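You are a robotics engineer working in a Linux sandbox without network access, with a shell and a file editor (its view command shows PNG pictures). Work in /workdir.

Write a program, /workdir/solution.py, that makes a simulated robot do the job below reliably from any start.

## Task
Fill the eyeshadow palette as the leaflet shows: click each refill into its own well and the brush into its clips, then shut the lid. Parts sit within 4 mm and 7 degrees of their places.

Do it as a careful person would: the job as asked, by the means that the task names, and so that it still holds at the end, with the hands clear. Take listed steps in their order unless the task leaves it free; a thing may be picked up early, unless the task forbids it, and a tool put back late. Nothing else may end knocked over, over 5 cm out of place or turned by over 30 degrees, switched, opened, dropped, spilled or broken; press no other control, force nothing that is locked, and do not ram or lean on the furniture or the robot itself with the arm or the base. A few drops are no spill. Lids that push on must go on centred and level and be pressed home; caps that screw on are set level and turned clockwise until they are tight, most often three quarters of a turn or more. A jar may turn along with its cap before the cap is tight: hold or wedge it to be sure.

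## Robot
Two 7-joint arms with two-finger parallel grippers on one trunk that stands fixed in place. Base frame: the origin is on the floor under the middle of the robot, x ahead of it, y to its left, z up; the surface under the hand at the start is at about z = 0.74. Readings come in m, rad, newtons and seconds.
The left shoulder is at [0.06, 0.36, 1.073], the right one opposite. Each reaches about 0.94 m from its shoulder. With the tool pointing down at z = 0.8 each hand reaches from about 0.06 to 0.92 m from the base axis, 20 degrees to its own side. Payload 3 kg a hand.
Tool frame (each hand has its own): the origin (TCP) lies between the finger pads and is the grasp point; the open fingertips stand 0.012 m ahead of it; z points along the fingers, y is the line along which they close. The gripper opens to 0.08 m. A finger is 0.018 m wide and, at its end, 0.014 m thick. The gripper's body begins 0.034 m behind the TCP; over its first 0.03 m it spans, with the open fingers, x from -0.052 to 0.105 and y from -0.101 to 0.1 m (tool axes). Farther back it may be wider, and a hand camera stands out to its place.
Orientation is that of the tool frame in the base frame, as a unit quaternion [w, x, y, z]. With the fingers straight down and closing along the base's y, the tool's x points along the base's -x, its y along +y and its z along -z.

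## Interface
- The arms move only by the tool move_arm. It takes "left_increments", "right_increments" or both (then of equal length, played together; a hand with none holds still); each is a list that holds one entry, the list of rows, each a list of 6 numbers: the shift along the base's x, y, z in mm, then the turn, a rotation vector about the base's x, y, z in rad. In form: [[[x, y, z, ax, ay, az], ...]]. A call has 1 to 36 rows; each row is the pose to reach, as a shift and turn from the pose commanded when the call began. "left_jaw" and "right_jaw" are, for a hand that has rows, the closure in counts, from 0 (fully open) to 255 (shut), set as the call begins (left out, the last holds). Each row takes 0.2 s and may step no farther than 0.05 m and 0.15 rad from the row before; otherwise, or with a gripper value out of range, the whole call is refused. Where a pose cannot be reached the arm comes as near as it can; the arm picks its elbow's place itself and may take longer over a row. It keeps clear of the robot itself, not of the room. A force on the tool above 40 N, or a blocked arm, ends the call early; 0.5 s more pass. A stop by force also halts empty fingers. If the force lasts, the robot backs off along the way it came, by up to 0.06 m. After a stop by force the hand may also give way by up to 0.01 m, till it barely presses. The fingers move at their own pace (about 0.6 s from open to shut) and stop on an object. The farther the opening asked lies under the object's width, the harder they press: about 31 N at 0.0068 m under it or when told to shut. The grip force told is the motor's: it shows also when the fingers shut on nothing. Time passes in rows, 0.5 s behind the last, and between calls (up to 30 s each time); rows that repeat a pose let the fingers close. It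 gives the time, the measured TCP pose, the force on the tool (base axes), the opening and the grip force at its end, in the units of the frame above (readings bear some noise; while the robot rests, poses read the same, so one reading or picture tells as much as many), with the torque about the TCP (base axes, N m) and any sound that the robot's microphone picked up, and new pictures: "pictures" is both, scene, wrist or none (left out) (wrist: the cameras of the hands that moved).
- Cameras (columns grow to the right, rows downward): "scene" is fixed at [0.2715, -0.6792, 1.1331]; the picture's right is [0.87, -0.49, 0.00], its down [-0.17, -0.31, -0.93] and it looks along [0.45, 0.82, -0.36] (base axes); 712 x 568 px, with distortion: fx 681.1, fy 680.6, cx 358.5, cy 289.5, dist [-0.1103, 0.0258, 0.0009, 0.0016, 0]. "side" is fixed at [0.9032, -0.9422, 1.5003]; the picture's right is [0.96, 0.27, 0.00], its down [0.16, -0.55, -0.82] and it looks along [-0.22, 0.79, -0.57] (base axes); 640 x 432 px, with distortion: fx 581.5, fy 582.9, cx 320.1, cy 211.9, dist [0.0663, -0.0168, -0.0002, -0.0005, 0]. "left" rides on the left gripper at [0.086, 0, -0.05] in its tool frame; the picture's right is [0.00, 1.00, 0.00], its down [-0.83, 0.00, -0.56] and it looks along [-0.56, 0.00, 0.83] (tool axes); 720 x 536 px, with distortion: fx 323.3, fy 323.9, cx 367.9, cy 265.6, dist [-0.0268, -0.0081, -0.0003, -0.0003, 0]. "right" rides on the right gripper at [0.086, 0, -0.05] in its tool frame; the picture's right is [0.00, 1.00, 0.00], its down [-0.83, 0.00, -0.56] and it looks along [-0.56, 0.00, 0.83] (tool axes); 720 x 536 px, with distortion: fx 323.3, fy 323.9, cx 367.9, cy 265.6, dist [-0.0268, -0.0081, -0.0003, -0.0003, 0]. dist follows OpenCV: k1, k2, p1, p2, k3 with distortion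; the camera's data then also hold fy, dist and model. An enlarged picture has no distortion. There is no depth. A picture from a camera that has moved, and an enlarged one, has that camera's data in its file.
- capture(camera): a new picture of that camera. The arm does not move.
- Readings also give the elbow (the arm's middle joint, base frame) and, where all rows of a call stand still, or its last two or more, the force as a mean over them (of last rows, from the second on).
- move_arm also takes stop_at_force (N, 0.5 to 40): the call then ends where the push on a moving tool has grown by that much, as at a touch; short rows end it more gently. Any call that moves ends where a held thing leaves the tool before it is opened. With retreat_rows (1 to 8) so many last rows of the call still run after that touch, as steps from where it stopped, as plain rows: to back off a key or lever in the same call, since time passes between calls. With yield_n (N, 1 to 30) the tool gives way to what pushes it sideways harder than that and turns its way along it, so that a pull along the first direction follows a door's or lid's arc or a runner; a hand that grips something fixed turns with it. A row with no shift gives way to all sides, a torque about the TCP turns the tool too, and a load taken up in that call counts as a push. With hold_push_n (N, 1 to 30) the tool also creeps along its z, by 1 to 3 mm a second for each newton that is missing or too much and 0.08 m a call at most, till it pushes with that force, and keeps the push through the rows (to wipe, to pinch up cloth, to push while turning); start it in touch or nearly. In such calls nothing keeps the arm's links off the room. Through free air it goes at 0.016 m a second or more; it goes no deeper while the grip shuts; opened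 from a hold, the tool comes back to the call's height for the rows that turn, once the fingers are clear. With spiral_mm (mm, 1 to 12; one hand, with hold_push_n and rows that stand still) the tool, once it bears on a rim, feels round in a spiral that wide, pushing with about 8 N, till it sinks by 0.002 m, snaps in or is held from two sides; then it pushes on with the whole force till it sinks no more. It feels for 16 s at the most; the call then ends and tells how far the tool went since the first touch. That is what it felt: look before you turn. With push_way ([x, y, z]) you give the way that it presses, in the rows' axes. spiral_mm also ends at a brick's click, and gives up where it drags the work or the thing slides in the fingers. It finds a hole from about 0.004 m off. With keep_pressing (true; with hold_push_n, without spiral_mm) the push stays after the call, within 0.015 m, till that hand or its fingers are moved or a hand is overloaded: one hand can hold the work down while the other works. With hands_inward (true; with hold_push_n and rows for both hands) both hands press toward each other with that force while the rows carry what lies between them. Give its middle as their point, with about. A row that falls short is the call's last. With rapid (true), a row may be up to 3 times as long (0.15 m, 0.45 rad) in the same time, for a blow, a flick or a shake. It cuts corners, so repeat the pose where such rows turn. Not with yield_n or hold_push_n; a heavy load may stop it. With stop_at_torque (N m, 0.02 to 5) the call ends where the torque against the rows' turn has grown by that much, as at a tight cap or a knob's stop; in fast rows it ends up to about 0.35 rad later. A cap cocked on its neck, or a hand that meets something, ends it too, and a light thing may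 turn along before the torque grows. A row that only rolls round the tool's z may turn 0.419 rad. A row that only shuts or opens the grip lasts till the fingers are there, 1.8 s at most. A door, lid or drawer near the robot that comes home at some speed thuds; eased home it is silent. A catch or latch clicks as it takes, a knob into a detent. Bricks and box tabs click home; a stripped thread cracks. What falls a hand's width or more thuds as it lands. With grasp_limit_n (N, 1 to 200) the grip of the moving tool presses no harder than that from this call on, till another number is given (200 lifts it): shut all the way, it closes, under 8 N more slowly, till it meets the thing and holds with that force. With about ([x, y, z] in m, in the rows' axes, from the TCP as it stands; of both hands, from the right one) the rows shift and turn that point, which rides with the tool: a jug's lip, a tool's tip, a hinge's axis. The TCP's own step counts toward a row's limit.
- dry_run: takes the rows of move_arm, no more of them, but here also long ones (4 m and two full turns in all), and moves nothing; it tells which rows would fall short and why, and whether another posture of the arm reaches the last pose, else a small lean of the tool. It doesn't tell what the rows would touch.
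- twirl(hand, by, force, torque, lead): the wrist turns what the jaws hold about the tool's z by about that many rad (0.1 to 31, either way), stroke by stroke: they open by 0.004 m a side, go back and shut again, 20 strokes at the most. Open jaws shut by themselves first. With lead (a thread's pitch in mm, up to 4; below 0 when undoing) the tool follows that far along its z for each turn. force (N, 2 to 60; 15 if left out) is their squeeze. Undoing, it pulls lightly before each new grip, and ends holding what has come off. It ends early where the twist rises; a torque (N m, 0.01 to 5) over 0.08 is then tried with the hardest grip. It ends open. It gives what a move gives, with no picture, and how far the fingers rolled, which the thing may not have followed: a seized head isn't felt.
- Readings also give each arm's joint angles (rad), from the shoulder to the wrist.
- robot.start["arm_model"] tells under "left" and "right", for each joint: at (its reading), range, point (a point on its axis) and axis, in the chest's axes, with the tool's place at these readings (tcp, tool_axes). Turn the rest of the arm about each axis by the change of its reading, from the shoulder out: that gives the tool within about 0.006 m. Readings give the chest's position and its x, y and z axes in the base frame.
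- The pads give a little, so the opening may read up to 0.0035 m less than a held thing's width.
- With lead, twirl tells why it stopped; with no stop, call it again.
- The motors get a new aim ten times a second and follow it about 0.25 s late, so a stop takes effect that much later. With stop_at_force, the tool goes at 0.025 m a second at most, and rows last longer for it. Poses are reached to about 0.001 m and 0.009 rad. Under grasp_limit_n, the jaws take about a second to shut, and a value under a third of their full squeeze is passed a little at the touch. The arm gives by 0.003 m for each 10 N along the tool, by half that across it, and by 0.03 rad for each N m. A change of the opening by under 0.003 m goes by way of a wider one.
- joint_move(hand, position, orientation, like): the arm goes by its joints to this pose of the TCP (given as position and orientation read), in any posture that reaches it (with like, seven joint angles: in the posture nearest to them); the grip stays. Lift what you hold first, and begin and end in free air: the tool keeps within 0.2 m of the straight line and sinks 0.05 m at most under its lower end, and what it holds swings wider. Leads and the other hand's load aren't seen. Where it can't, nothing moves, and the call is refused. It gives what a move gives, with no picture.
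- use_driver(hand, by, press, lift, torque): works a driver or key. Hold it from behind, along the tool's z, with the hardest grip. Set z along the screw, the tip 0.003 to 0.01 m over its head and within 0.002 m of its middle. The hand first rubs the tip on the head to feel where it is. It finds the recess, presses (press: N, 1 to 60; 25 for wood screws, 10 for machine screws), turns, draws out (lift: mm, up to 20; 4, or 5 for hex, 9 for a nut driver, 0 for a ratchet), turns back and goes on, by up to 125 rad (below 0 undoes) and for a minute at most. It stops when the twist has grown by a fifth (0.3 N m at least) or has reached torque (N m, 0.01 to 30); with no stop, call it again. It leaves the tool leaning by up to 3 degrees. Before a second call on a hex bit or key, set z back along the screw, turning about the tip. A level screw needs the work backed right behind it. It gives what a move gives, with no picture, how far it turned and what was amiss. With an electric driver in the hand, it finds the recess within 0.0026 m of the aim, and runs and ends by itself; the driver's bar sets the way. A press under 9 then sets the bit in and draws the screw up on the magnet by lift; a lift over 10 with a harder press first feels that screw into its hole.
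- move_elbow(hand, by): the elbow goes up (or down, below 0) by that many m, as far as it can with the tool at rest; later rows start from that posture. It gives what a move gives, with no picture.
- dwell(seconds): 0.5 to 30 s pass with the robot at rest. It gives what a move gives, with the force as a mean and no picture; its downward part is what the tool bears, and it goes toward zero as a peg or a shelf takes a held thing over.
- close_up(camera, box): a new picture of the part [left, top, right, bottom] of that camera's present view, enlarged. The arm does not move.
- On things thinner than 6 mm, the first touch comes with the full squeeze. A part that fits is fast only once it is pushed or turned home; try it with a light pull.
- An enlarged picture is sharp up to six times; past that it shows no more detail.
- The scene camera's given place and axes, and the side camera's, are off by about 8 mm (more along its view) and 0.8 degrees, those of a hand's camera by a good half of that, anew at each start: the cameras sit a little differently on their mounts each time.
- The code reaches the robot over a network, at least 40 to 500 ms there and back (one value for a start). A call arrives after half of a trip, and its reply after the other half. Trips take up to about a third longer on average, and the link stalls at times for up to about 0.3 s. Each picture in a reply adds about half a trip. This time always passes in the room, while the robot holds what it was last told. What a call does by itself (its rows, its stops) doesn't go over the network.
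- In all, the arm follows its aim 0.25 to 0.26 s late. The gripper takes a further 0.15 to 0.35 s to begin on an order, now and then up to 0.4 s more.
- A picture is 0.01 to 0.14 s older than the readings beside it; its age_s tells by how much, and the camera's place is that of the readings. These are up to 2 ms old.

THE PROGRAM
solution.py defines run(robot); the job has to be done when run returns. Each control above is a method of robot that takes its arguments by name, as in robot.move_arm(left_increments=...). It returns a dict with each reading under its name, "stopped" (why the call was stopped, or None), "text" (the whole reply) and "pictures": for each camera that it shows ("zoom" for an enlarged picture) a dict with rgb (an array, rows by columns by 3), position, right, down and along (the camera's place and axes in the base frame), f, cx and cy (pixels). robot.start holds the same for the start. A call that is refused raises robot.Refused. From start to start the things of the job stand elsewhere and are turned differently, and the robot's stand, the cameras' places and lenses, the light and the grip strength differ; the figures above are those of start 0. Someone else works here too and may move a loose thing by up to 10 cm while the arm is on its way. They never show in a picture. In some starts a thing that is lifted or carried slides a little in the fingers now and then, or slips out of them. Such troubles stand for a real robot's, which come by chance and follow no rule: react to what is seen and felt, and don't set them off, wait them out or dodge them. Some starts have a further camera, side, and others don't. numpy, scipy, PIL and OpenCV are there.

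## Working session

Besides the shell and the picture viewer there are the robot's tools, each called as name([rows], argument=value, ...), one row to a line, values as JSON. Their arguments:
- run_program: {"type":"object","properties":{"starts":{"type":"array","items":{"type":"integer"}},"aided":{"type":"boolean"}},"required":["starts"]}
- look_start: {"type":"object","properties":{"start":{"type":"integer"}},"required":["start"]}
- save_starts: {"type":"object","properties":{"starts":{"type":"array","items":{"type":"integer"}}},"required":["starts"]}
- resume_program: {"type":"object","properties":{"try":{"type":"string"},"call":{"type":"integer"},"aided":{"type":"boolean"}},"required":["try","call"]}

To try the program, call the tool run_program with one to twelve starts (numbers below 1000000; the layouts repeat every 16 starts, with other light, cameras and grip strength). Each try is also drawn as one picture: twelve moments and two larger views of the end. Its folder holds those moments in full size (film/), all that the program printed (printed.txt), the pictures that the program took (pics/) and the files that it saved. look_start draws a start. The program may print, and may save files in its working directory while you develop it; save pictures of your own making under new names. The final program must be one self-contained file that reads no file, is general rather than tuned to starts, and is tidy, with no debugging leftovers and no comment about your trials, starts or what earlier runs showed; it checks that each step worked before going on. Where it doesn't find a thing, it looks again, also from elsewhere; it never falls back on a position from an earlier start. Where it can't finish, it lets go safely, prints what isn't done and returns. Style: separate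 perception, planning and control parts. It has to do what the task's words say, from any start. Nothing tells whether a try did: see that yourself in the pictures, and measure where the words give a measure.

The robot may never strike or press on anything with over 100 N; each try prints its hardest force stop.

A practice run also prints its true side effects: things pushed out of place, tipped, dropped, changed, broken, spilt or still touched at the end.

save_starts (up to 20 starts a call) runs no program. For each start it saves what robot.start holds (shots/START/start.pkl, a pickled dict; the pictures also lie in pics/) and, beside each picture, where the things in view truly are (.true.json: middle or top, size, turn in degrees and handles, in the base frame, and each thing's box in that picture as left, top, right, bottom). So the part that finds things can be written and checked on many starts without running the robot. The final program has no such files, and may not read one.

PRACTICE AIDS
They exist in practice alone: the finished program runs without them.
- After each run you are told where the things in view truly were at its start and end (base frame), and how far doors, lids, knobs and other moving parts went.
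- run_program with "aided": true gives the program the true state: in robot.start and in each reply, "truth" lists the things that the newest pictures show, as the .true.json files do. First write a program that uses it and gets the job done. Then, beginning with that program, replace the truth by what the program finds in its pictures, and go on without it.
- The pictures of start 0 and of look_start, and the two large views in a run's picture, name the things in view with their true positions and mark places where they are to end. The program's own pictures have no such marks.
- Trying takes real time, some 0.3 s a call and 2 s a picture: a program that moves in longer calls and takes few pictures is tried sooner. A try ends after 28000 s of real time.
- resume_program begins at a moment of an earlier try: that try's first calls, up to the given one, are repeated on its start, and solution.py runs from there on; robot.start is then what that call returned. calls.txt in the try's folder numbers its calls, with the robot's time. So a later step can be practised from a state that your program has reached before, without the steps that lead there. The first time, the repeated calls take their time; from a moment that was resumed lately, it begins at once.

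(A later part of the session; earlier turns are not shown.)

```bash
cd /workdir; sed -n 380,701p src/1_perception.py
```

```text
def poses_from_face(view, corners, face, half):
    """The two poses at which a refill shows these corners of a face, given in its own frame."""
    model = np.array([(-1, 1, 0), (1, 1, 0), (1, -1, 0), (-1, -1, 0)]) * [*half, 0]
    _, turns, shifts, _ = cv2.solvePnPGeneric(model, corners, view.lens, None, flags=cv2.SOLVEPNP_IPPE)
    return [view.pose @ twist(np.r_[moved[:, 0], turned[:, 0]]) @ inverse(face) for turned, moved in zip(turns, shifts)]


def faces(view, pose):
    """Whether a refill turns its top toward a view."""
    return apply(inverse(pose), origin(view.pose))[2] > REFILL_HALF[2]


def refill_guesses(view, name, near, ring_shown):
    """Rough poses of a refill near a pose, from a face that is taken for its top or else its underside."""
    face, half = (turn(), 12 * MM) if ring_shown else (turn(x=np.pi), 14 * MM)
    if ring_shown == faces(view, near):
        yield near
    for roughest in (0.09, 0.05, 0.16):
        for corners in faces_near(view, name, origin(near), roughest):
            yield from (pose for pose in poses_from_face(view, corners, face @ shift(z=REFILL_HALF[2]), (half, half))
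                        if length(origin(pose) - origin(near)) < 0.08)


def face_tint(view, pose):
    """The tint of a refill's top or underside, whichever a view shows."""
    face = pose @ shift(z=REFILL_HALF[2] * np.sign(apply(inverse(pose), origin(view.pose))[2]))
    return np.median(sample(view.tints, view.project(grid_on(face, (0.01, 0.01)))), (0, 1))


def fit_refill_from(view, guess, screens, spread=(8, 8, 8, 15, 15, 10)):
    """Fits a refill to its ring, or to its outline too where some of the ring is out of sight.
    Gives the share of both that is found, and the pose."""
    own = face_tint(view, guess)

    def ring_and_outline(pose):
        eye = apply(inverse(pose), origin(view.pose))
        both = ring_edges(eye, own), outline_edges(eye, border_of(own), 0.35)
        return [shown_edges(edges, view, pose, screens) for edges in both]

    def edges_at(_, pose):
        ring, outline = ring_and_outline(pose)
        return [ring] if len(ring.points) == 4 * RING_MARKS else [ring, outline]

    pose, _ = fit_pose([view], guess, edges_at, spread, [2.5, 1.5, 0.8, 0.5], 0.22 * MM)
    counts = [(count_found(view, pose, edges), len(edges.points)) for edges in ring_and_outline(pose)]
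    found, shown = np.array([1, 0.6]) @ counts
    in_picture = view.covers(apply(pose, CORNERS * REFILL_HALF)).sum() > 5
    return in_picture * found / max(shown, 8), pose


def track_refill(view, known, screens):
    """The pose of a refill that has hardly moved, whatever glare does to its colour; None if it isn't there."""
    share, pose = fit_refill_from(view, known, screens, (3, 3, 3, 2, 2, 2))
    return pose if share > 0.7 and length(origin(pose) - origin(known)) < 6 * MM else None


def fit_refill(view, name, near, screens=()):
    """The pose of a refill that lies near a pose, however it is turned; None if it isn't seen.  Less
    evidence will do where it was expected.  An outline without a ring counts only if no ring is seen."""
    def best_fit(ring_shown):
        best = 0.0, None
        for guess in refill_guesses(view, name, near, ring_shown):
            if tint_distance(face_tint(view, guess), name) > 4:
                continue
            share, pose = fit_refill_from(view, guess, screens)
            expected = length(origin(pose) - origin(near)) < 3 * MM and angle_between(pose[:3, 2], near[:3, 2]) < 4 * DEG
            if ring_shown == faces(view, pose) and share + 0.1 * expected > best[0]:
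                best = share + 0.1 * expected, pose
            if best[0] > 0.95:
                break
        return best

    merit, pose = best_fit(True)
    if merit > 0.6:
        return pose if merit > 0.76 else None
    merit, pose = best_fit(False)
    return pose if merit > 0.88 else None


def plain_outline(view, pose):
    return [outline_edges(apply(inverse(pose), origin(view.pose)), any_step)]


def standing_guess(view, name, near, table):
    """How well, at best, a refill that stands on its side near a pose explains the edges and the colour
    in a view; and that pose."""
    per_mm = view.pixels_per_metre(origin(near)) * MM
    tints = cv2.GaussianBlur(view.tints, (0, 0), 0.25 * per_mm)
    steps = roughness_of(tints, np.ones((int(0.6 * per_mm) | 1,) * 2, np.uint8))
    image = np.dstack([steps / (steps + 0.08), tint_distance(tints, name) < 4]).astype(np.float32)
    image = cv2.GaussianBlur(image, (0, 0), 0.7 * per_mm)
    nudges = np.array(list(itertools.product(np.arange(-24, 25, 1.5), np.arange(-24, 25, 1.5), [0])))[:, None] * MM
    best = 0.0, near
    for yaw, floor in itertools.product(np.arange(0, 180, 6) * DEG, (0, BOARD_HEIGHT, CASE_HEIGHT)):
        stand = level(*origin(near)[:2], table + floor + REFILL_HALF[0], yaw)
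        pose = stand @ turn(y=np.pi / 2)
        outline = apply(pose, plain_outline(view, pose)[0].points)
        top = grid_on(stand @ shift(z=REFILL_HALF[0]), (5 * MM, 13 * MM), 3).reshape(-1, 3)
        edges, colour = (sample(image, view.project(points + nudges)) for points in (outline, top))
        scores = np.sqrt(edges[..., 0]).mean(1) + 0.3 * (colour[..., 1].mean(1) - 1)
        if scores.max() > best[0]:
            best = scores.max(), shift(*nudges[scores.argmax(), 0]) @ pose
    return best


def fit_standing_refill(view, name, near, table, screens):
    """The pose of a refill that stands on its side; None if none is seen, or not which way its ring faces."""
    score, guess = standing_guess(view, name, near, table)
    pose, agreeing = fit_pose([view], guess, plain_outline, [3, 3, 3, 4, 0.5, 0.5], [2.5, 2, 2], 0.5 * MM)
    facing = unit(origin(view.pose) - origin(pose)) @ pose[:3, 2]
    if score < 0.56 or agreeing < 0.78 or abs(facing) < 0.35:
        return None
    toward, away = (pose @ turn(x=np.pi * (side * facing < 0)) for side in (1, -1))
    share, _ = fit_refill_from(view, toward, screens, (4, 4, 4, 5, 1, 1))
    return toward if share > 0.66 else away if share < 0.52 else None


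# ---- the case ------------------------------------------------------------------------

def seated_ring(view, case, name):
    """The ring of a refill in its well; it isn't found there on a refill of another colour."""
    seat = seat_of(name)
    own = face_tint(view, case @ seat)
    eye = apply(inverse(case @ seat), origin(view.pose))
    return placed_edges(seat, ring_edges(eye, own if tint_distance(own, name) < 4 else np.array(TINTS[name], np.float32)))


def case_edges(view, case, filled, screens=()):
    """The rings of the seated refills, the rims of the empty wells and the outline of the case's top,
    as far as they show."""
    rings = [shown_edges(seated_ring(view, case, name), view, case, screens) for name in WELLS if name in filled]
    screens = [*screens, *grown(case_boxes(case)[1:], MM)]
    screens += [Box(case @ seat_of(name), part_box(name).half + 2 * MM) for name in filled]
    rims = [rectangle_edges(shift(*seat_of(name)[:2, 3]), [WELL_HALF] * 2, step_in(brightness, -1), 7)
            for name in WELLS if name not in filled]
    outline = rectangle_edges(np.eye(4), CASE_HALF, step_in(whiteness, 1), 12)
    return rings + [shown_edges(edges, view, case, screens) for edges in (*rims, outline)]


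def fit_case(views, guess, filled, screens=(), rough=False):
    """The pose of the case near a guess, and the share of its edges that agree."""
    def edges_at(view, pose):
        return case_edges(view, pose, filled, screens)

    if rough:
        return fit_pose(views, guess, edges_at, [10, 10, 5, 0.01, 0.01, 6], [14, 9, 5, 3, 1.5], 0.6 * MM)
    return fit_pose(views, guess, edges_at, [3, 3, 1, 0.1, 0.1, 2], [4, 2, 1, 0.7])


def case_has_moved(view, case, filled, screens):
    """Whether a view shows the place of the case well enough, and not the case."""
    shown = sum(len(edges.points) for edges in case_edges(view, case, filled, screens))
    return shown > 40 and fit_case([view], case, filled, screens)[1] < 0.3


def orient_case(view, spot, filled):
    """The best fit of the case over its quarter turns about a spot."""
    fits = [fit_case([view], spot @ turn(z=k * np.pi / 2), filled, rough=True) for k in range(4)]
    return max(fits, key=lambda fit: fit[1])


def calibrate(views, guess):
    """Fits the case and a camera's mount to its views of the empty case from several sides, and
    takes the camera's white from them.  Gives the case's pose and the share of edges that agree."""
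    camera = views[0].camera

    def in_camera(x, view):
        return inverse(view.pose @ twist(x[4:])) @ guess @ level(*x[:4])

    x, agreeing = fit_edges(views, in_camera,
                            lambda x, view: case_edges(view, view.pose @ in_camera(x, view), ())[:-1],
                            [0.01, 0.01, 0.004, 0.05] + [0.008] * 3 + [0.015] * 3,
                            np.array([14, 9, 5, 3, 1.5, 1, 0.7]) * MM)
    case = guess @ level(*x[:4])
    if agreeing > 0.6:
        camera.mount = camera.mount @ twist(x[4:])
        bar = grid_on(case @ shift(9 * MM), (4 * MM, 60 * MM))
        tints = np.array([view.tints_at(bar) for view in views]).reshape(-1, 3)
        camera.white = camera.white + np.nanmedian(tints, 0)
    return case, agreeing


# ---- the brush -----------------------------------------------------------------------

def unlike_handle(tints):
    """Low on the black handle; a shadow on wood is as dark, but warmer."""
    return brightness(tints) + 2 * np.clip(warmth(tints), 0, 0.5)


def brush_facing(view, brush):
    """The direction, across the brush and in its frame, in which it faces a view."""
    return unit(apply(inverse(brush), origin(view.pose)) * [0, 1, 1])


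def brush_edges(view, brush):
    """The rims of the two ferrules, and the handle's sides unless they face its own shadow."""
    axis, facing = np.array([1.0, 0, 0]), brush_facing(view, brush)
    sideways = np.cross(axis, facing)
    places = np.linspace(-0.9, 0.9, 16)[:, None] * HANDLE_HALF * axis
    sides = [Edges(places + outward * BRUSH_RADIUS, np.tile(axis, (16, 1)), np.tile(outward, (16, 1)),
                   step_in(unlike_handle, -1))
             for outward in (sideways, -sideways) if brush[2, :3] @ outward > -0.25]
    angles = np.tile(np.linspace(-0.7, 0.7, 7), 2)[:, None]
    radial = np.cos(angles) * facing + np.sin(angles) * sideways
    ends = np.repeat([axis, -axis], 7, 0)
    rims = Edges(ends * HANDLE_HALF + radial * BRUSH_RADIUS, np.cross(axis, radial), ends,
                 step_in(lambda tints: 2 * tints[..., 0] + 0.3 * tints[..., 2], -1))
    return [shown_edges(edges, view, brush) for edges in (*sides, rims)]


def brush_probes(view, brush):
    """Rows of points in the brush's frame: on the handle, beside it, on its ends and on the ferrules."""
    facing = brush_facing(view, brush)
    sideways = np.cross([1, 0, 0], facing)
    handle, end, ferrule = np.linspace(-27, 27, 9), np.linspace(23, 30.5, 9), np.linspace(33, 40, 9)
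    rows = [(handle, 3 * sideways), (handle, -3 * sideways), (handle, 8 * sideways), (handle, -8 * sideways),
            (end, 5 * facing), (-end, 5 * facing), (ferrule, 5 * facing), (-ferrule, 5 * facing)]
    return np.array([np.outer(places, [1, 0, 0]) + offset for places, offset in rows]) * MM


def copper_contrast(redness):
    """How much redder than the handle's end the duller ferrule is, from the redness along brush_probes."""
    return (redness[..., 6:] - redness[..., 4:6]).min(-1)


def brush_guesses(view, near):
    """A pose, and then the few different ones near it at which a view best shows a black bar between copper ends."""
    yield near
    nudges = np.array(list(itertools.product(np.arange(-24, 25, 2), np.arange(-18, 19, 1.5), [0]))) * MM
    image = cv2.GaussianBlur(np.dstack([unlike_handle(view.tints), view.tints[..., 0]]), (0, 0),
                             0.7 * MM * view.pixels_per_metre(origin(near)))
    scored = []
    for yaw, slope in itertools.product(np.arange(-16, 17, 2) * DEG, np.array([0, -9, 9]) * DEG):
        pose = near @ turn(z=yaw) @ turn(y=slope)
        points = brush_probes(view, pose).reshape(-1, 3) + nudges[:, None]
        light, red = sample(image, view.project(apply(pose, points))).reshape(-1, 8, 9, 2).transpose(3, 0, 1, 2)
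        contrast = np.percentile(light[:, 2:4].min(1) - light[:, :2].max(1), 35, axis=1)
        scores = contrast + 6 * np.minimum(copper_contrast(red.mean(2)), 0.25) - abs(slope)
        scored += [(scores[k], pose @ shift(*nudges[k])) for k in np.argsort(-scores)[:30]]
    for _ in range(4):
        _, guess = max(scored, key=lambda entry: entry[0])
        yield guess
        scored = [(score - 10 * (length(origin(pose) - origin(guess)) < 6 * MM and abs(pose[2, 0] - guess[2, 0]) < 0.05), pose)
                  for score, pose in scored]


def fit_brush(views, near):
    """The pose of the brush near another; None if it isn't seen.  A single view tells little of its
    height, which is then taken to be about that of `near`."""
    spread, reaches, least_copper = (([5, 5, 7, 0.01, 8, 4], [6, 4, 2.5, 1.5, 1], 0.12) if len(views) > 1
                                     else ([4, 3, 1, 0.01, 3, 3], [4, 2.5, 1.5, 1], 0.08))
    best = 0.7, None
    for guess in itertools.chain.from_iterable(brush_guesses(view, near) for view in views):
        pose, agreeing = fit_pose(views, guess, brush_edges, spread, reaches, 0.8 * MM)
        red = np.array([sample(view.tints, view.project(apply(pose, brush_probes(view, pose)))) for view in views])
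        if agreeing > best[0] and copper_contrast(red[..., 0].mean(2)).max() > least_copper:
            best = agreeing, pose
        if best[0] > 0.9:
            break
    return best[1]


# ---- the boards, the leaflet and the wall --------------------------------------------

MAT_HALF = BOARD_HALF - 8 * MM


def find_leaflet(overview):
    """The pose of the middle of the leaflet's foot, with x pointing behind it; None if none is seen."""
    image = overview.map(whiteness)

    def score_at(yaw):
        def mean(x0, y0, half_x, half_y):
            return mean_under(image, lambda x, y: within(x - x0, y - y0, half_x, half_y), yaw, 0.25)
        front = [mean(9, y, 6, 50) - mean(-9, y, 6, 50) for y in (-150, -50, 50, 150)]
        ends = [mean(15, side * 195, 12, 10) - mean(15, side * 230, 12, 10) for side in (-1, 1)]
        return np.mean(front, 0) + np.min(front, 0) + np.min(ends, 0)

    def edges_at(view, pose):
        face = leaflet_face(np.eye(4)) @ shift(z=LEAFLET_SLOPE / 2) @ turn(y=-np.pi / 2)
        edges = rectangle_edges(face, (LEAFLET_SLOPE / 2, LEAFLET_HALF_WIDTH), step_in(whiteness, 1), 24, 0.95)
        return [shown_edges(some_edges(edges, edges.points[:, 2] < 0.13), view, pose)]

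    for spot in best_spots(score_at, np.arange(-21, 22, 3) * DEG, overview.table, 1, 0.1, 0.3):
        return fit_pose(overview.views, spot, edges_at, [12, 8, 0.01, 0.01, 0.01, 3], [18, 12, 8, 5, 3], 2 * MM)[0]
    return None


def find_wall(overview):
    """The y at which the table ends against the wall on the left, or else up to which it is seen."""
    x, y = np.meshgrid(np.arange(0.45, 0.6, 0.004), np.arange(NEAREST_WALL - 0.02, 0.9, 0.002))
    points = np.dstack([x, y, np.full_like(x, overview.table)])
    profile = np.ma.masked_invalid([warmth(view.tints_at(points)) for view in overview.views]).mean((0, 2))
    steps = (profile[:-6] - profile[6:]).filled(0)
    if steps.max() > 0.2:
        return y[steps.argmax() + 3, 0]
    return y[profile.filled(0) > 0.3].max(initial=NEAREST_WALL)


def find_boards(overview):
    """The boxes of the grey boards, and of the cradles that stand on one of them."""
    image = overview.map(lambda tints: likeness(tints, "mat"))

    def score_at(yaw):
        inside = mean_under(image, lambda x, y: within(x, y, *MAT_HALF / MM), yaw, 0.135)
        around = mean_under(image, lambda x, y: within(x, y, *MAT_HALF / MM + 10) & ~within(x, y, *MAT_HALF / MM), yaw, 0.135)
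        return inside - around

    def edges_at(view, pose):
        return [shown_edges(rectangle_edges(np.eye(4), MAT_HALF, step_in(warmth, -1), 14), view, pose, overview.screens)]

    boxes = []
    for spot in best_spots(score_at, np.arange(0, 180, 4) * DEG, overview.table + BOARD_HEIGHT, 2, 0.14, 0.45):
        board = fit_pose(overview.views, spot, edges_at, [5, 5, 0.01, 0.01, 0.01, 3], [8, 5, 3], 2 * MM)[0]
        boxes.append(box((-100, 100), (-75, 75), (-9, 0), board))
        for side in (-1, 1):
            cradles = [box((x - 4, x + 4), (side * 27, side * 50), (0, 11), board) for x in (-28, 28)]
            places = [(apply(cradle.pose, np.outer(np.arange(-6, 7, 3) * MM, [0, 1, 0]))[:, :2]
                       - [MAP_X[0], MAP_Y[0]]) / MAP_STEP for cradle in cradles]
            if sample(image, np.array(places)).mean(1).max() < 0.45:
                boxes += cradles
    return boxes
```

```bash
cd /workdir; sed -n 1,340p src/2_planning.py
```

```text
# ======================================================================================
# Planning.  A stance is x, y, z of the TCP, the tool's lean from upright (a level rotation
# vector) and its yaw, which counts whole turns as the wrist does.  A grip is the pose of
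# a part in the tool's frame.
# ======================================================================================

HANDS = ("left", "right")
SHOULDERS = {"left": np.array([0.06, 0.36, 1.073]), "right": np.array([0.06, -0.36, 1.073])}
UPPER_ARM, FOREARM, FOREARM_CRANK, LONGEST_STRETCH = 0.3266, 0.3928, 0.2116, 0.708
WRIST_OFFSET, HAND_LENGTH, FOREARM_HALF = 0.088, 0.207, np.array([0.2, 0.1, 0.055])
ROLL_MIDDLE, ROLL_PLAY = {"left": -np.pi / 4, "right": np.pi / 4}, 2.75
MOST_TWIST = 2.5
DOWNWARD = np.diag([-1.0, 1.0, -1.0, 1.0])
MARGINS = np.array([0.8] * 2 + [2] * 2 + [5] * len(HAND_BOXES) + [10]) * MM   # tips, shanks, hand, forearm
AMPLE, WIDEST = 12 * MM, 80 * MM
BACK_OFF = 34 * MM

Posture = namedtuple("Posture", "wrist to_elbow twist roll stretch")
Option = namedtuple("Option", "cost hand grip stance opening")
Transfer = namedtuple("Transfer", "pick attitudes")     # how the part is laid down; None if it goes to its seat
Shove = namedtuple("Shove", "cost hand stance way from_above")
Stroke = namedtuple("Stroke", "cost hand entry stances")


class World:
    """What is known of the things on the table."""

    def __init__(self):
        self.table, self.wall = TABLE_HEIGHT, NEAREST_WALL
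        self.case = self.leaflet = None
        self.lid_angles = [LID_OPEN]        # more than one while it is not known how far the lid has gone
        self.boards = []
        self.loose = {}
        self.seated = []

    def with_lid(self, *angles):
        other = copy.copy(self)
        other.lid_angles = angles
        return other

    def seat(self, name):
        return self.case @ seat_of(name)

    def tall_things(self, without=None):
        boxes = [] if self.leaflet is None else leaflet_boxes(self.leaflet)
        if self.case is None or without == LID:
            return boxes
        return boxes + [lid_box(lid_frame(self.case, angle)) for angle in self.lid_angles]

    def low_things(self, without=None):
        parts = {**self.loose, **{name: self.seat(name) for name in self.seated}}
        return (self.boards + ([] if self.case is None else case_boxes(self.case))
                + [Box(pose, part_box(name).half) for name, pose in parts.items() if name != without])

    def things(self, without=None):
        return self.tall_things(without) + self.low_things(without)

    def obstacles(self, without=None):
        """The things and the room: the table, the wall on its left, the wall and the shelf behind it."""
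        corner = shift(0.8 if self.leaflet is None else self.leaflet[0, 3], self.wall, self.table)
        spans = [((-700, 400), (-1500, 0), (-100, 0)), ((-1100, 400), (0, 100), (0, 1000)),
                 ((210, 400), (-1500, 0), (0, 1000)), ((30, 400), (-1500, 0), (600, 1000))]
        return self.things(without) + [box(*span, corner) for span in spans]


# ---- stances, reach and clearance ----------------------------------------------------

def other_hand(hand):
    return HANDS[1 - HANDS.index(hand)]


def tools_at(stances):
    stances = np.atleast_2d(stances)
    lean = Rotation.from_rotvec(np.c_[stances[:, 3:5], np.zeros(len(stances))])
    tools = np.tile(np.eye(4), (len(stances), 1, 1))
    tools[:, :3, :3] = (lean * Rotation.from_rotvec(np.outer(stances[:, 5], UP))).as_matrix()
    tools[:, :3, 3] = stances[:, :3]
    return tools @ DOWNWARD


def bearing(hand, points):
    away = np.asarray(points)[..., :2] - SHOULDERS[hand][:2]
    return np.arctan2(away[..., 1], away[..., 0])


def postures(hand, tools):
    """How the arm stands at these poses of the tool, with its elbow in the upright plane: the wrist's place from
    the shoulder, the direction from there to the elbow, the forearm's twist and the hand's roll.  The forearm
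    does not twist for a hand that is nearly in line with it.  The stretch is the least of any posture."""
    fingers = tools[:, :3, 2]
    flange = tools[:, :3, 3] - HAND_LENGTH * fingers - SHOULDERS[hand]
    least_stretch = length(flange - WRIST_OFFSET * unit(flange - fingers * dot(flange, fingers)[:, None]))
    outward = unit(flange * [1, 1, 0])
    for _ in range(5):
        wrist = flange - WRIST_OFFSET * outward
        stretch, ahead = length(wrist), unit(wrist * [1, 1, 0])
        at_wrist = np.arccos(np.clip((stretch ** 2 + FOREARM ** 2 - UPPER_ARM ** 2) / (2 * stretch * FOREARM), -1, 1))
        slope = (np.arcsin(wrist[:, 2] / stretch) - at_wrist)[:, None]
        forearm = np.cos(slope - FOREARM_CRANK) * ahead + np.sin(slope - FOREARM_CRANK) * UP
        outward = forearm + 0.18 * outward
        outward = unit(outward - fingers * dot(outward, fingers)[:, None])
    untwisted = unit(np.cross(fingers, np.cross(UP, ahead)))
    outward = np.where(dot(forearm, outward)[:, None] > 0.18, outward, untwisted)
    roll = np.arctan2(-dot(outward, tools[:, :3, 1]), -dot(outward, tools[:, :3, 0]))
    return Posture(wrist, -np.cos(slope) * ahead - np.sin(slope) * UP, np.arccos(np.clip(dot(outward, untwisted), -1, 1)),
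                   ROLL_MIDDLE[hand] + wrapped(roll - ROLL_MIDDLE[hand]), least_stretch)


def stances_of(hand, tools, roll=None):
    """The stances for poses of the tool; the roll of the wrist, if it is known, settles the whole turns."""
    tools = np.reshape(tools, (-1, 4, 4))
    lean = unit(np.cross(UP, -tools[:, :3, 2])) * np.arccos(np.clip(-tools[:, 2, 2:3], -1, 1))
    ahead = Rotation.from_rotvec(-lean).apply(-tools[:, :3, 0])
    about = bearing(hand, tools[:, :3, 3]) + (postures(hand, tools).roll if roll is None else roll)
    return np.c_[tools[:, :3, 3], lean[:, :2], about + wrapped(np.arctan2(ahead[:, 1], ahead[:, 0]) - about)]


def backed(stances, distance=BACK_OFF):
    """The stances drawn back, half along the fingers and half upward."""
    away = unit(UP - tools_at(stances)[:, :3, 2]) * distance
    return np.reshape(np.atleast_2d(stances) + np.c_[away, 0 * away], np.shape(stances))


def arm_at(hand, tools):
    """How much the arm has to spare (m) at these poses of the tool, and the poses of its forearm."""
    wrist, to_elbow, twisted, roll, stretch = postures(hand, tools)
    spare = np.min([LONGEST_STRETCH - stretch, 0.1 * (ROLL_PLAY - np.abs(roll - ROLL_MIDDLE[hand])),
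                    0.1 * (MOST_TWIST - twisted)], 0)
    across = unit(np.cross(UP, wrist))
    forearms = np.tile(np.eye(4), (len(tools), 1, 1))
    forearms[:, :3] = np.stack([to_elbow, across, np.cross(to_elbow, across),
                                SHOULDERS[hand] + wrist + 0.15 * to_elbow], 2)
    return spare, forearms


def gaps(poses, halves, obstacles):
    """For boxes at poses[i, j] with halves[j], the gap to the nearest obstacle, up to twice AMPLE."""
    result = np.full(poses.shape[:2], 2 * AMPLE)
    extents = (np.abs(poses[..., :3, :3]) @ halves[..., None])[..., 0] + 2 * AMPLE
    for pose, half in obstacles:
        near = (np.abs(poses[..., :3, 3] - pose[:3, 3]) < extents + np.abs(pose[:3, :3]) @ half).all(-1)
        if near.any():
            found = separation(poses[near], halves[near.nonzero()[1]], pose[None].repeat(near.sum(), 0), half[None])
            result[near] = np.minimum(result[near], found)
    return result


def slack(hand, stances, opening, obstacles, held=None):
    """How much room (m) is left beyond the margins at each stance, and how much reach."""
    tools = tools_at(stances)
    spare, forearms = arm_at(hand, tools)
    boxes = finger_boxes(opening) + HAND_BOXES
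    poses, halves = [tools @ b.pose for b in boxes] + [forearms], [b.half for b in boxes] + [FOREARM_HALF]
    margins = MARGINS
    if held is not None:
        poses, halves, margins = poses + [tools @ held.pose], halves + [held.half], np.r_[margins, 2 * MM]
    room = np.full(len(tools), -1.0)
    if (spare >= 0).any():
        room[spare >= 0] = (gaps(np.stack(poses, 1)[spare >= 0], np.array(halves), obstacles) - margins).min(1)
    return room, spare


def strain(room, spare):
    """The cost of being close to an obstacle or to the end of the arm's reach."""
    cost = 0.25 * np.clip(1 - room / 0.003, 0, 1) + 0.3 * np.clip(1 - spare / 0.025, 0, 1)
    return np.where((room >= 0) & (spare >= 0), cost, np.inf)


def cheapest_first(plans):
    return sorted((plan for plan in plans if np.isfinite(plan.cost)), key=lambda plan: plan.cost)


def approach_strain(hand, stances, opening, obstacles):
    """strain at the stances, or infinity where the hand can't come to them from BACK_OFF."""
    cost = strain(*slack(hand, stances, opening, obstacles))
    for distance in (BACK_OFF, BACK_OFF / 2):
        free = np.isfinite(cost)
        if free.any():
            cost[free] += 0.3 * strain(*slack(hand, backed(stances[free], distance), opening, obstacles))
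    return cost


# ---- paths ---------------------------------------------------------------------------

def effort(a, b):
    return length(b[..., :3] - a[..., :3]) + 0.1 * length(b[..., 3:] - a[..., 3:])


def densified(stances, step=0.008):
    pieces = [np.linspace(a, b, int(effort(a, b) / step) + 2) for a, b in zip(stances, stances[1:])]
    return np.concatenate(pieces)


def detours(hand, start, goal):
    """Lists of stances that may lead from one stance to another."""
    def raised(stance, height, pull=0.0):
        inward = unit((SHOULDERS[hand] - stance[:3]) * [1, 1, 0]) * pull
        return np.r_[stance[:2] + inward[:2], max(stance[2], height), stance[3:]]

    yield [start, goal]
    low = max(start[2], goal[2])
    for height in {low, low + 0.015, max(low, 0.85), max(low, 0.9), max(low, 0.96), max(low, 1.08)}:
        for pull_start, pull_goal in itertools.product((0, 0.06, 0.14), repeat=2):
            yield [start, raised(start, height, pull_start), raised(goal, height, pull_goal), goal]
        over_start, over_goal = raised(start, height), raised(goal, height)
        yield [start, over_start, np.r_[over_goal[:5], start[5]], over_goal, goal]
        yield [start, over_start, np.r_[over_start[:5], goal[5]], over_goal, goal]
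    for angle in np.arange(8) * np.pi / 4:
        way = np.array([np.cos(angle), np.sin(angle), 0, 0, 0, 0])
        aside = start + 0.025 * way
        for height in (low, max(low, 0.9)):
            yield [start, aside, raised(aside, height), raised(goal, height), goal]
        for distance, turned in itertools.product((0.08, 0.16, 0.25), (0, 1)):
            via = np.r_[goal[:2], low + 0.004, start[3:] + turned * (goal - start)[3:]] + distance * way
            if via[0] > 0.38:
                yield [start, raised(start, low), via, goal]
                yield [start, raised(start, low), via, np.r_[via[:3], goal[3:]], goal]


def plan_path(hand, start, goal, opening, obstacles, held=None):
    """A free path as a list of stances; a part is carried as low as it can be.  None if there is none."""
    def cost(path):
        path = np.array(path)
        return effort(path[:-1], path[1:]).sum() + 0.01 * len(path) + (held is not None) * 4 * path[:, 2].max()

    ends = np.array([start, goal])
    room_at_ends, spare_at_ends = slack(hand, ends, opening, obstacles, held)
    for path in sorted(detours(hand, start, goal), key=cost):
        stances = densified(path)
        room, spare = slack(hand, stances, opening, obstacles, held)
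        from_ends = effort(stances[:, None], ends)
        if ((room >= np.minimum(0.6 * AMPLE, (room_at_ends - MM + 0.12 * from_ends).min(1))).all()
                and (spare >= np.minimum(0, (spare_at_ends - MM + 0.05 * from_ends).min(1))).all()):
            return [b for a, b in zip(path, path[1:]) if effort(a, b) > 1e-6]
    return None


# ---- looking -------------------------------------------------------------------------

EYE = np.array([0.086, 0, -0.05])


def viewing_stance(hand, point, distance, swing, pitch, roll=0.0, aside=0.0):
    """The stance from which the hand's camera has a point in view, ahead of the fingers."""
    axes = turn(z=bearing(hand, point) + swing) @ turn(y=pitch) @ turn(x=roll) @ DOWNWARD
    sight = unit(np.array([-0.56, aside, 0.83])) * distance
    return stances_of(hand, shift(*point) @ axes @ shift(*-(EYE + sight)))[0]


def eyes_at(stances):
    return (tools_at(stances) @ np.r_[EYE, 1])[:, :3]


def plan_calibration(world, hand):
    """Stances that show the case from sides as different as the arm allows."""
    chosen = []
    for swing, pitch, roll, aside in ((0, -0.4, 0, 0), (1.1, 0.1, 0.3, 0.35), (0.5, 0.45, 0, 0),
                                      (-0.5, 0.4, -0.25, 0.3), (-1.1, 0, -0.3, -0.35), (-0.2, -0.15, 0.35, -0.4)):
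        stances = np.array([viewing_stance(hand, origin(world.case), distance, swing * share, pitch * share - outward,
                                           roll * share, aside)
                            for share in (1, 0.6) for outward in (0, 0.2, 0.4) for distance in (0.2, 0.24, 0.29, 0.34)])
        room, spare = slack(hand, stances, 0.08, grown(world.obstacles(), 0.02))
        chosen += list(stances[(room >= 0) & (spare >= 0) & (stances[:, 2] > world.table + 0.09)][:1])
    return chosen


def plan_look(world, point, stances_now, busy, other_eye=None):
    """The hand and stance for a close, slanting look at a point; from another side than other_eye, if given."""
    best = (np.inf, None, None)
    settings = np.array(list(itertools.product((0.17, 0.22, 0.3), np.arange(-3, 3.1, 0.5), (0.15, -0.1, -0.35))))
    for hand in stances_now:
        stances = np.array([viewing_stance(hand, point, *setting) for setting in settings])
        room, spare = slack(hand, stances, 0.08, grown(world.obstacles(), 0.015))
        eyes = eyes_at(stances)
        cost = (strain(room, spare) + 3 * settings[:, 0] + np.abs(settings[:, 2] + 0.1) + 0.4 * (hand != busy)
                + 0.6 * effort(stances, stances_now[hand]))
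        around = point + CORNERS * [0.02, 0.02, 0]
        cost += [2 * blocked(eye, around, world.tall_things()).mean() for eye in eyes]
        if other_eye is not None:
            cost += 4 * np.clip(0.7 - angle_between(eyes - point, other_eye - point), 0, 1)
        if cost.min() < best[0]:
            best = cost.min(), hand, stances[cost.argmin()]
    return best[1:]


# ---- picking and placing -------------------------------------------------------------

UPRIGHT = [(np.eye(4), 0)]
FROM_SIDE = UPRIGHT + [(turn(y=tilt * DEG), 0.4) for tilt in (-10, 10)]
FROM_BACK = [(turn(y=np.pi / 2) @ attitude, cost) for attitude, cost in FROM_SIDE] + [(turn(x=np.pi), 5)]


def grip_at(name, pitch, depth, offset=0, askew=0.0):
    """The grip that reaches so many mm under a refill's top or the brush's axis, so far from its middle."""
    tip = (0 if name == BRUSH else REFILL_HALF[2]) - (depth - 7.5 * abs(np.sin(pitch))) * MM
    return inverse(level(offset * MM, 0, tip, askew) @ turn(y=pitch) @ DOWNWARD @ shift(z=-FINGERTIP))


def grips_for(name):
    """The grips to try on a part, each with a cost: upright, deep and central ones are best."""
    depths, offsets = ((4, 3, 2), (0, -11, 11, -23, 23)) if name == BRUSH else ((9, 7, 5.5, 4.2), (0,))
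    return [(grip_at(name, pitch, depth, offset), 1.2 * abs(pitch) + 1.6 / depth + 0.02 * abs(offset))
            for pitch, depth, offset in itertools.product(np.arange(-32, 41, 8) * DEG, depths, offsets)]


def end_grips():
    """Grips that will do to lift the brush out of a corner."""
    return [(grip_at(BRUSH, pitch * DEG, 3, offset, askew * DEG), 1.3 + 0.02 * abs(pitch) + 0.03 * abs(askew))
            for pitch, offset, askew in itertools.product(range(-24, 25, 8), (-42, 42), (0, -10, 10))]


def corner_grips(name):
    """Grips over an edge of a refill, with which it can lie flat as well as stand on its side."""
    return [(grip_at(name, pitch * DEG, depth, np.sign(pitch) * offset), 1.6 / depth + 0.03 * offset)
            for pitch, depth, offset in itertools.product((-38, -30, 38, 46), (10, 8), (4, 8, 11))]


def from_below(grips):
    """The like grips on a refill that lies on its top."""
    return [(grip @ turn(x=np.pi), cost) for grip, cost in grips]


def in_sight(grip):
    """Whether the hand's camera is high enough over a part in this grip to measure it."""
    return grip[0, 2] > -0.3


def likenesses(name):
    """The turns that leave a part as it is, each with a cost."""
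    if name == BRUSH:
        return [(turn(z=flip) @ turn(x=roll * DEG), 0.02 * abs(roll)) for flip in (0, np.pi) for roll in (0, -8, 8, -16, 16)]
    return [(turn(z=k * np.pi / 2), 0) for k in range(4)]


def options(world, name, hand, poses, grips, openings, near=None, keep_yaw=False):
    """For each grip, the cheapest way for the hand to have the part at one of the poses, as an Option.
    The poses, the grips and the openings come in pairs with their costs; a yaw like that of the stance
    `near` is preferred, or even kept."""
```

```bash
cd /workdir; sed -n 340,650p src/2_planning.py
```

```text
    `near` is preferred, or even kept."""
    ends = [(pose @ like, cost + extra) for pose, cost in poses for like, extra in likenesses(name)]
    tools = np.array([pose for pose, _ in ends]) @ np.array([inverse(grip) for grip, _ in grips])[:, None]
    stances = stances_of(hand, tools)
    base = np.add.outer([cost for _, cost in grips], [cost for _, cost in ends])
    turning = 0 if near is None else np.abs(stances[:, 5] - near[5])
    base = base + (0.5 * length(stances[:, 3:5]) + 0.02 * turning + np.where(keep_yaw & (turning > 0.6), np.inf, 0)).reshape(base.shape)
    costs = np.array([base + extra + approach_strain(hand, stances, opening, world.obstacles(name)).reshape(base.shape)
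                      for opening, extra in openings])
    found = []
    for index, (grip, _) in enumerate(grips):
        wide, end = np.unravel_index(costs[:, index].argmin(), costs[:, index].shape)
        found.append(Option(costs[wide, index, end], hand, grip, stances[index * len(ends) + end], openings[wide][0]))
    return found


def width_of(name):
    return 2 * part_box(name).half[1]


def pick_options(world, name, hand, poses, grips, **yaw):
    openings = [(width_of(name) + 10 * MM, 0), (width_of(name) + 5 * MM, 0.2)]
    return options(world, name, hand, poses, grips, openings, **yaw)


def seat_options(world, name, hand, grips, drops=(0, 1, 2, 3.5), **yaw):
    """Ways to let a part go over its seat: as low as the fingers can come beside its neighbours."""
    lowest = 4.5 * MM if name == BRUSH else WELL_DEPTH + 0.3 * MM
    poses = [(shift(z=lowest + drop * MM) @ world.seat(name), 0.1 * drop) for drop in drops]
    return options(world, name, hand, poses, [(grip, 0) for grip in grips], [(width_of(name) + 5 * MM, 0)], **yaw)


def free_spots(world, name):
    """Places on the bare table where a part can be laid down, and taken up again for its seat."""
    room = part_box(name).half[0] + 0.025
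    places = np.array([[shift(x, y, world.table)] for x in np.arange(0.42, 0.72, 0.03) for y in np.arange(-0.36, 0.4, 0.03)])
    tall = world.with_lid(LID_OPEN, *world.lid_angles).tall_things()
    free = np.minimum(gaps(places, np.array([[room, room, 0.05]]), world.low_things(name)),
                      gaps(places, np.array([[0.1, 0.1, 0.25]]), tall)) > 0
    return places[free]


def resting(name, spot, attitude):
    """The pose of a part so turned, with its lowest point just above a spot."""
    return shift(z=np.abs(attitude[2, :3]) @ part_box(name).half + 0.5 * MM) @ spot @ attitude


def rest_options(world, name, hand, grips, attitudes, near):
    """For each grip, a way to lay a part down on the table in one of the attitudes, not far from a stance."""
    def detour(spot):
        farthest = max(length((origin(spot) - shoulder)[:2]) for shoulder in SHOULDERS.values())
        return length(origin(spot) - near[:3]) + length(origin(spot) - origin(world.case)) + 4 * max(farthest - 0.74, 0)

    spots = sorted(free_spots(world, name), key=detour)
    poses = [(resting(name, spot @ turn(z=yaw), attitude), cost + detour(spot))
             for spot in spots[:3] + spots[6:30:8] for yaw in np.arange(0, 360, 30) * DEG for attitude, cost in attitudes]
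    if not poses:
        return [Option(np.inf, hand, grip, near, WIDEST) for grip in grips]
    return options(world, name, hand, poses, [(grip, 0) for grip in grips], [(width_of(name) + 8 * MM, 0)], near)


def rated_picks(world, name, hand, grips, tried, near=None):
    """Ways to take a part up where it lies; those that were tried before cost more."""
    picks = pick_options(world, name, hand, [(world.loose[name], 0)], grips, near=near)
    return [pick._replace(cost=pick.cost + 0.6 * sum(hand == old.hand and effort(old.stance, pick.stance) < 0.02
                                                     for old in tried)) for pick in picks]


def plan_relay(world, name, tried):
    """The pick after which a part can be laid down in the open, a quarter turn nearer to upright if it
    has fallen over.  None if there is none."""
    facing = 1 if name == BRUSH else world.loose[name][2, 2]
    if facing > 0.6:
        grips, attitudes = grips_for(name) + (end_grips() if name == BRUSH else []), UPRIGHT
    elif facing > -0.6:
        grips, attitudes = corner_grips(name), FROM_SIDE
    else:
        plain = [(grip_at(name, 0, depth), 1.6 / depth) for depth in (9, 4.2)]
        grips, attitudes = from_below(corner_grips(name) + plain), FROM_BACK
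    best = np.inf, None
    for hand in HANDS:
        picks = cheapest_first(rated_picks(world, name, hand, grips, tried))[:4 if facing > 0.6 else None]
        if picks:
            places = rest_options(world, name, hand, [pick.grip for pick in picks], attitudes, picks[0].stance)
            for pick, place in zip(picks, places):
                if pick.cost + place.cost < best[0]:
                    best = pick.cost + place.cost, Transfer(pick, attitudes)
    return best[1]


def plan_transfer(world, name, busy, tried):
    """The next pick of a loose part: for its seat if one grip serves both ends well, otherwise for a
    spot from which one does.  None if no hand can take it up."""
    if name != BRUSH and world.loose[name][2, 2] <= 0.6:
        return plan_relay(world, name, tried)
    grips = [(grip, cost) for grip, cost in grips_for(name) if in_sight(grip)]
    picks, places = [], []
    for hand in HANDS:
        places += seat_options(world, name, hand, [grip for grip, _ in grips])
        near = min(places[-len(grips):], key=lambda place: place.cost).stance
        picks += rated_picks(world, name, hand, grips, tried, near)
    pick_costs = np.array([pick.cost + 0.1 * (pick.hand != busy) for pick in picks])
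    place_costs = np.array([place.cost for place in places])
    direct = pick_costs + place_costs
    in_two_goes = pick_costs.min() + (place_costs + [cost for _, cost in grips] * len(HANDS)).min()
    if not np.isfinite(direct.min()):
        return plan_relay(world, name, tried)
    worth_two_goes = direct.min() > in_two_goes + 0.45 + 0.3 * len(tried)
    return worth_two_goes and plan_relay(world, name, tried) or Transfer(picks[direct.argmin()], None)


# ---- pressing and shoving with shut fingers ------------------------------------------

def leaning_tools(most, step):
    """Axes of the tool at all yaws and leaning all ways up to an angle, with a cost for each."""
    leans = [lean for lean in itertools.product(np.arange(-most, most + 1, step) * DEG, repeat=2)
             if np.hypot(*lean) <= (most + step / 2) * DEG]
    tools = tools_at([(0, 0, 0, *lean, yaw) for lean in leans for yaw in np.arange(0, 360, 15) * DEG])
    return tools, np.arccos(np.clip(-tools[:, 2, 2], -1, 1)) + np.abs(tools[:, 2, :2]).min(1)


def tips_on_top(name, pose, axes):
    """The poses at which the lowest part of the fingertips is just above the middle of a part's top."""
    half = part_box(name).half
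    rise = half[2] if name == BRUSH else half[np.abs(pose[2, :3]).argmax()] / np.abs(pose[2, :3]).max()
    lowest = np.c_[-np.clip(axes[:, 2, :2] / 0.03, -1, 1) * [8 * MM, 13 * MM], np.full(len(axes), FINGERTIP)]
    tools = axes.copy()
    tools[:, :3, 3] = origin(pose) + (rise + 2 * MM) * UP - (axes[:, :3, :3] @ lowest[..., None])[..., 0]
    return tools


def tips_beside(name, pose, way, axes):
    """The poses at which the fingertips stand ready to push a part this way: low behind the brush, or
    high behind a refill that stands on its side."""
    behind, above = (BRUSH_RADIUS + 2 * MM, -3 * MM) if name == BRUSH else (REFILL_HALF[2] + 5 * MM, 9 * MM)
    corners = (CORNERS * [9, 14.5, 3] + [0, 0, 9]) * MM @ axes[:, :3, :3].transpose(0, 2, 1)
    tools = axes.copy()
    tools[:, :3, 3] = origin(pose) - np.outer(behind + (corners @ way).max(1), way)
    tools[:, 2, 3] += above - corners[..., 2].min(1)
    return tools


def plan_press(world, name, stances_now, busy):
    """The hand and stance with which to press on a part; None for both if there are none."""
    axes, costs = leaning_tools(32, 8)
    best = np.inf, None, None
    for hand in HANDS:
        stances = stances_of(hand, tips_on_top(name, world.loose[name], axes))
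        cost = (costs + approach_strain(hand, stances, 0, world.obstacles(name)) + 0.3 * (hand != busy)
                + 0.02 * np.abs(stances[:, 5] - stances_now[hand][5]))
        if cost.min() < best[0]:
            best = cost.min(), hand, stances[cost.argmin()]
    return best[1:]


def offset_from_seat(world, name):
    """How far a loose part lies from its seat, along the seat's axes, and how far it is turned from it."""
    miss = inverse(world.seat(name)) @ world.loose[name]
    turned = (np.arccos(min(1, abs(miss[0, 0]))) if name == BRUSH
              else max(abs(wrapped(yaw_of(miss), np.pi / 2)), angle_between(miss[:3, 2], UP)))
    return origin(miss), turned


def lies_at_seat(world, name):
    """Whether a loose part needs no more than to be slid and pressed."""
    offset, turned = offset_from_seat(world, name)
    return length(offset[:2] / ((25, 3) if name == BRUSH else (8, 8))) < MM and offset[2] < 8 * MM and turned < 15 * DEG


def slide_to_seat(world, name):
    """The change of stance that centres the brush in its clips, or slides a refill off the rim of its
    well and a little farther; None if there is no need."""
    seat, pose = world.seat(name), world.loose[name]
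    offset, _ = offset_from_seat(world, name)
    if name == BRUSH:
        return np.r_[-offset[0] * seat[:3, 0], 0, 0, 0] if abs(offset[0]) > 2.5 * MM else None
    way = (origin(seat) - origin(pose)) * [1, 1, 0]
    return np.r_[way + unit(way) * MM, 0, 0, wrapped(yaw_of(seat) - yaw_of(pose), np.pi / 2)] if offset[2] > 2.5 * MM else None


def worth_of_shove(world, name, way):
    """What it costs to take a part up after it has slid along a way; infinity if it would hit something."""
    pose = world.loose[name]
    path = np.array([shift(*way * share + 1.5 * MM * UP) @ pose for share in np.linspace(0, 1, 12)])[:, None]
    room = gaps(path, part_box(name).half[None], world.things(name))[:, 0]
    if room.min() < min(room[0], 2 * MM) - 0.5 * MM:
        return np.inf
    ends = [shift(*way * share) @ pose @ turn(z=yaw) for share, yaw in ((0.75, -0.15), (1, 0.15))]
    grips = [(grip, cost) for grip, cost in grips_for(name) if cost < 0.85]
    if name != BRUSH and pose[2, 2] < -0.6:
        grips = from_below(corner_grips(name))
    picks = [min(pick.cost for hand in HANDS for pick in pick_options(world, name, hand, [(end, 0)], grips)) for end in ends]
    nearer = length(origin(ends[1])[:2] - [0.5, 0]) - length(origin(pose)[:2] - [0.5, 0])
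    return np.mean(np.minimum(picks, 3 + 10 * nearer)) + 3 * length(way)


def plan_shove(world, name):
    """How to bring out a part that no grip reaches: by dragging it with the fingertips on its top, or
    by raking the brush sideways.  None if it can't be done."""
    pose, obstacles = world.loose[name], world.obstacles(name)
    if (np.abs(apply(inverse(world.case), origin(pose))[:2]) < CASE_HALF).all():
        return None
    turns = np.arange(0, 360, 90 if name == BRUSH else 20)
    best = Shove(np.inf, *[None] * 4)
    for turned in turns:
        heading = (turn(z=yaw_of(pose) + turned * DEG))[:3, 0]
        from_above = name != BRUSH or turned % 180 == 0
        axes, costs = leaning_tools(50, 10) if from_above else leaning_tools(12, 6)
        tools = tips_on_top(name, shift(*6 * MM * heading) @ pose, axes) if from_above else tips_beside(name, pose, heading, axes)
        ways = [(worth_of_shove(world, name, heading * distance), heading * distance) for distance in (0.04, 0.08, 0.135)]
        for hand in HANDS if min(worth for worth, _ in ways) < best.cost else ():
            stances = stances_of(hand, tools)
            cost = costs + approach_strain(hand, stances, 0, obstacles) + 0.5 * from_above
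            done = 0 * heading
            for worth, way in ways:
                for step in np.linspace(done, way, 4)[1:]:
                    free = np.isfinite(cost)
                    cost[free] += 0.1 * strain(*slack(hand, stances[free] + np.r_[step, 0, 0, 0], 0, obstacles)) if free.any() else 0
                done = way
                if cost.min() + worth < best.cost:
                    best = Shove(cost.min() + worth, hand, stances[cost.argmin()], way, from_above)
    return best if np.isfinite(best.cost) else None


def plan_topple(world, name):
    """How to tip a refill that stands on its side over on to its underside; None if that can't be done."""
    pose, obstacles = world.loose[name], world.obstacles(name)
    if name == BRUSH or abs(pose[2, 2]) > 0.3:
        return None
    way = unit(pose[:3, 2] * [-1, -1, 0]) * 24 * MM
    fallen = level(*origin(pose) + way - 7 * MM * UP, np.arctan2(way[1], way[0]))
    cramped = gaps(fallen[None, None], REFILL_HALF[None], obstacles).min() < 0
    axes, costs = leaning_tools(24, 12)
    tools, shoves = tips_beside(name, pose, unit(way), axes), []
    for hand in HANDS:
        stances = stances_of(hand, tools)
        cost = costs + sum(approach_strain(hand, stances + np.r_[step, 0, 0, 0], 0, obstacles) for step in (0 * way, way))
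        shoves.append(Shove(cost.min() + 1.5 * cramped, hand, stances[cost.argmin()], way, False))
    return next(iter(cheapest_first(shoves)), None)


# ---- the lid -------------------------------------------------------------------------

LID_RAISED, WALL_OPENING = 85 * DEG, 16 * MM


def lid_gap(tools, lids, boxes):
    """The gaps between boxes that ride on the tools and the lid at these frames."""
    lid = lid_box(np.eye(4))
    return np.min([separation(tools @ b.pose, b.half[None], lids @ lid.pose, lid.half[None]) for b in boxes], 0)


def behind_lid(lids, axes, aside):
    """The poses at which shut fingers with these axes reach over the lid's edge and just touch its
    outside.  They start deep and slide toward the edge; sliding the other way would jam the lid."""
    overhang = np.clip(lids[:, :3, 2] @ axes[:3, 2], 0, 1)
    tools = np.tile(axes @ shift(z=-FINGERTIP), (len(lids), 1, 1))
    tools[:, :3, 3] += [apply(lid, (depth - LID_LENGTH, aside, LID_THICKNESS))
                        for lid, depth in zip(lids, 14 * MM * np.sqrt(1 - overhang ** 2))]
    for step in 0.02 * 0.5 ** np.arange(9):
        tools[:, :3, 3] -= np.sign(lid_gap(tools, lids, finger_boxes(0)))[:, None] * step * lids[:, :3, 2]
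    return tools


def stroke_along(world, hand, entry, tools, lids, opening, cost):
    stances = stances_of(hand, [entry, *tools])
    room, spare = slack(hand, stances, opening, world.obstacles(LID))
    room = min(room.min(), lid_gap(tools, lids, HAND_BOXES).min() - 5 * MM)
    cost += strain(room, spare.min()) if np.abs(np.diff(stances[:, 5])).max() < 1 else np.inf
    return Stroke(cost, hand, stances[0], stances[1:])


def plan_pushes(world, start):
    """Ways to push the lid shut from behind, from an angle on."""
    lids = np.array([lid_frame(world.case, angle) for angle in np.linspace(start + 6 * DEG, 0, 45)])
    strokes = []
    for hand, quarter, lean, aside in itertools.product(HANDS, range(4), (0, 10 * DEG, 20 * DEG), (0, -0.03, 0.03)):
        way = bearing(hand, origin(world.case))
        axes = turn(lean * np.sin(way), -lean * np.cos(way)) @ turn(z=yaw_of(world.case) + quarter * np.pi / 2)
        tools = behind_lid(lids, axes @ DOWNWARD, aside)
        cost = lean + 5 * abs(aside) + 0.1 * (quarter % 2)
        strokes.append(stroke_along(world, hand, tools[0] @ shift(z=-BACK_OFF), tools, lids, 0, cost))
    return cheapest_first(strokes)


def plan_swings(world):
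    """Ways to hold the lid by a side wall, from inside, all the way from raised to open."""
    lids = np.array([lid_frame(world.case, angle) for angle in np.linspace(LID_RAISED, LID_OPEN, 16)])
    strokes = []
    for hand, side, slant, flip in itertools.product(HANDS, (-1, 1), np.array([25, 35, 45]) * DEG, (0, np.pi)):
        tip = shift(36 * MM - LID_LENGTH, side * (CASE_HALF[1] - MM), 13 * MM - 9 * MM * np.sin(slant))
        hold = tip @ turn(y=slant) @ turn(z=flip) @ shift(z=-FINGERTIP)
        entry = lids[0] @ shift(z=-0.028) @ hold
        strokes.append(stroke_along(world, hand, entry, lids @ hold, lids, WALL_OPENING, abs(slant - 40 * DEG)))
    return cheapest_first(strokes)


# ---- the choice of means -------------------------------------------------------------

def choose_means(world, name, busy, tried, used):
    """Whether to take a part as it lies, topple it, raise the lid to get at it, or shove it out first; and
    the plan for that, which is None if nothing will do.  Means that were used before cost more."""
    transfer, topple = plan_transfer(world.with_lid(LID_OPEN), name, busy, tried), plan_topple(world, name)
    choices = [(transfer.pick.cost if transfer else np.inf, "take", transfer),
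               (topple.cost if topple else np.inf, "topple", topple)]
    if min(cost for cost, _, _ in choices) > 1.2:
        relay = plan_relay(world.with_lid(LID_RAISED), name, tried) if plan_swings(world) else None
        shove = plan_shove(world, name)
        choices += [(relay.pick.cost + 1 if relay else np.inf, "raise the lid", relay),
                    (shove.cost + 0.4 if shove else np.inf, "shove", shove)]
    return min(choices, key=lambda choice: choice[0] + 0.3 * used.count(choice[1]))[1:]
```

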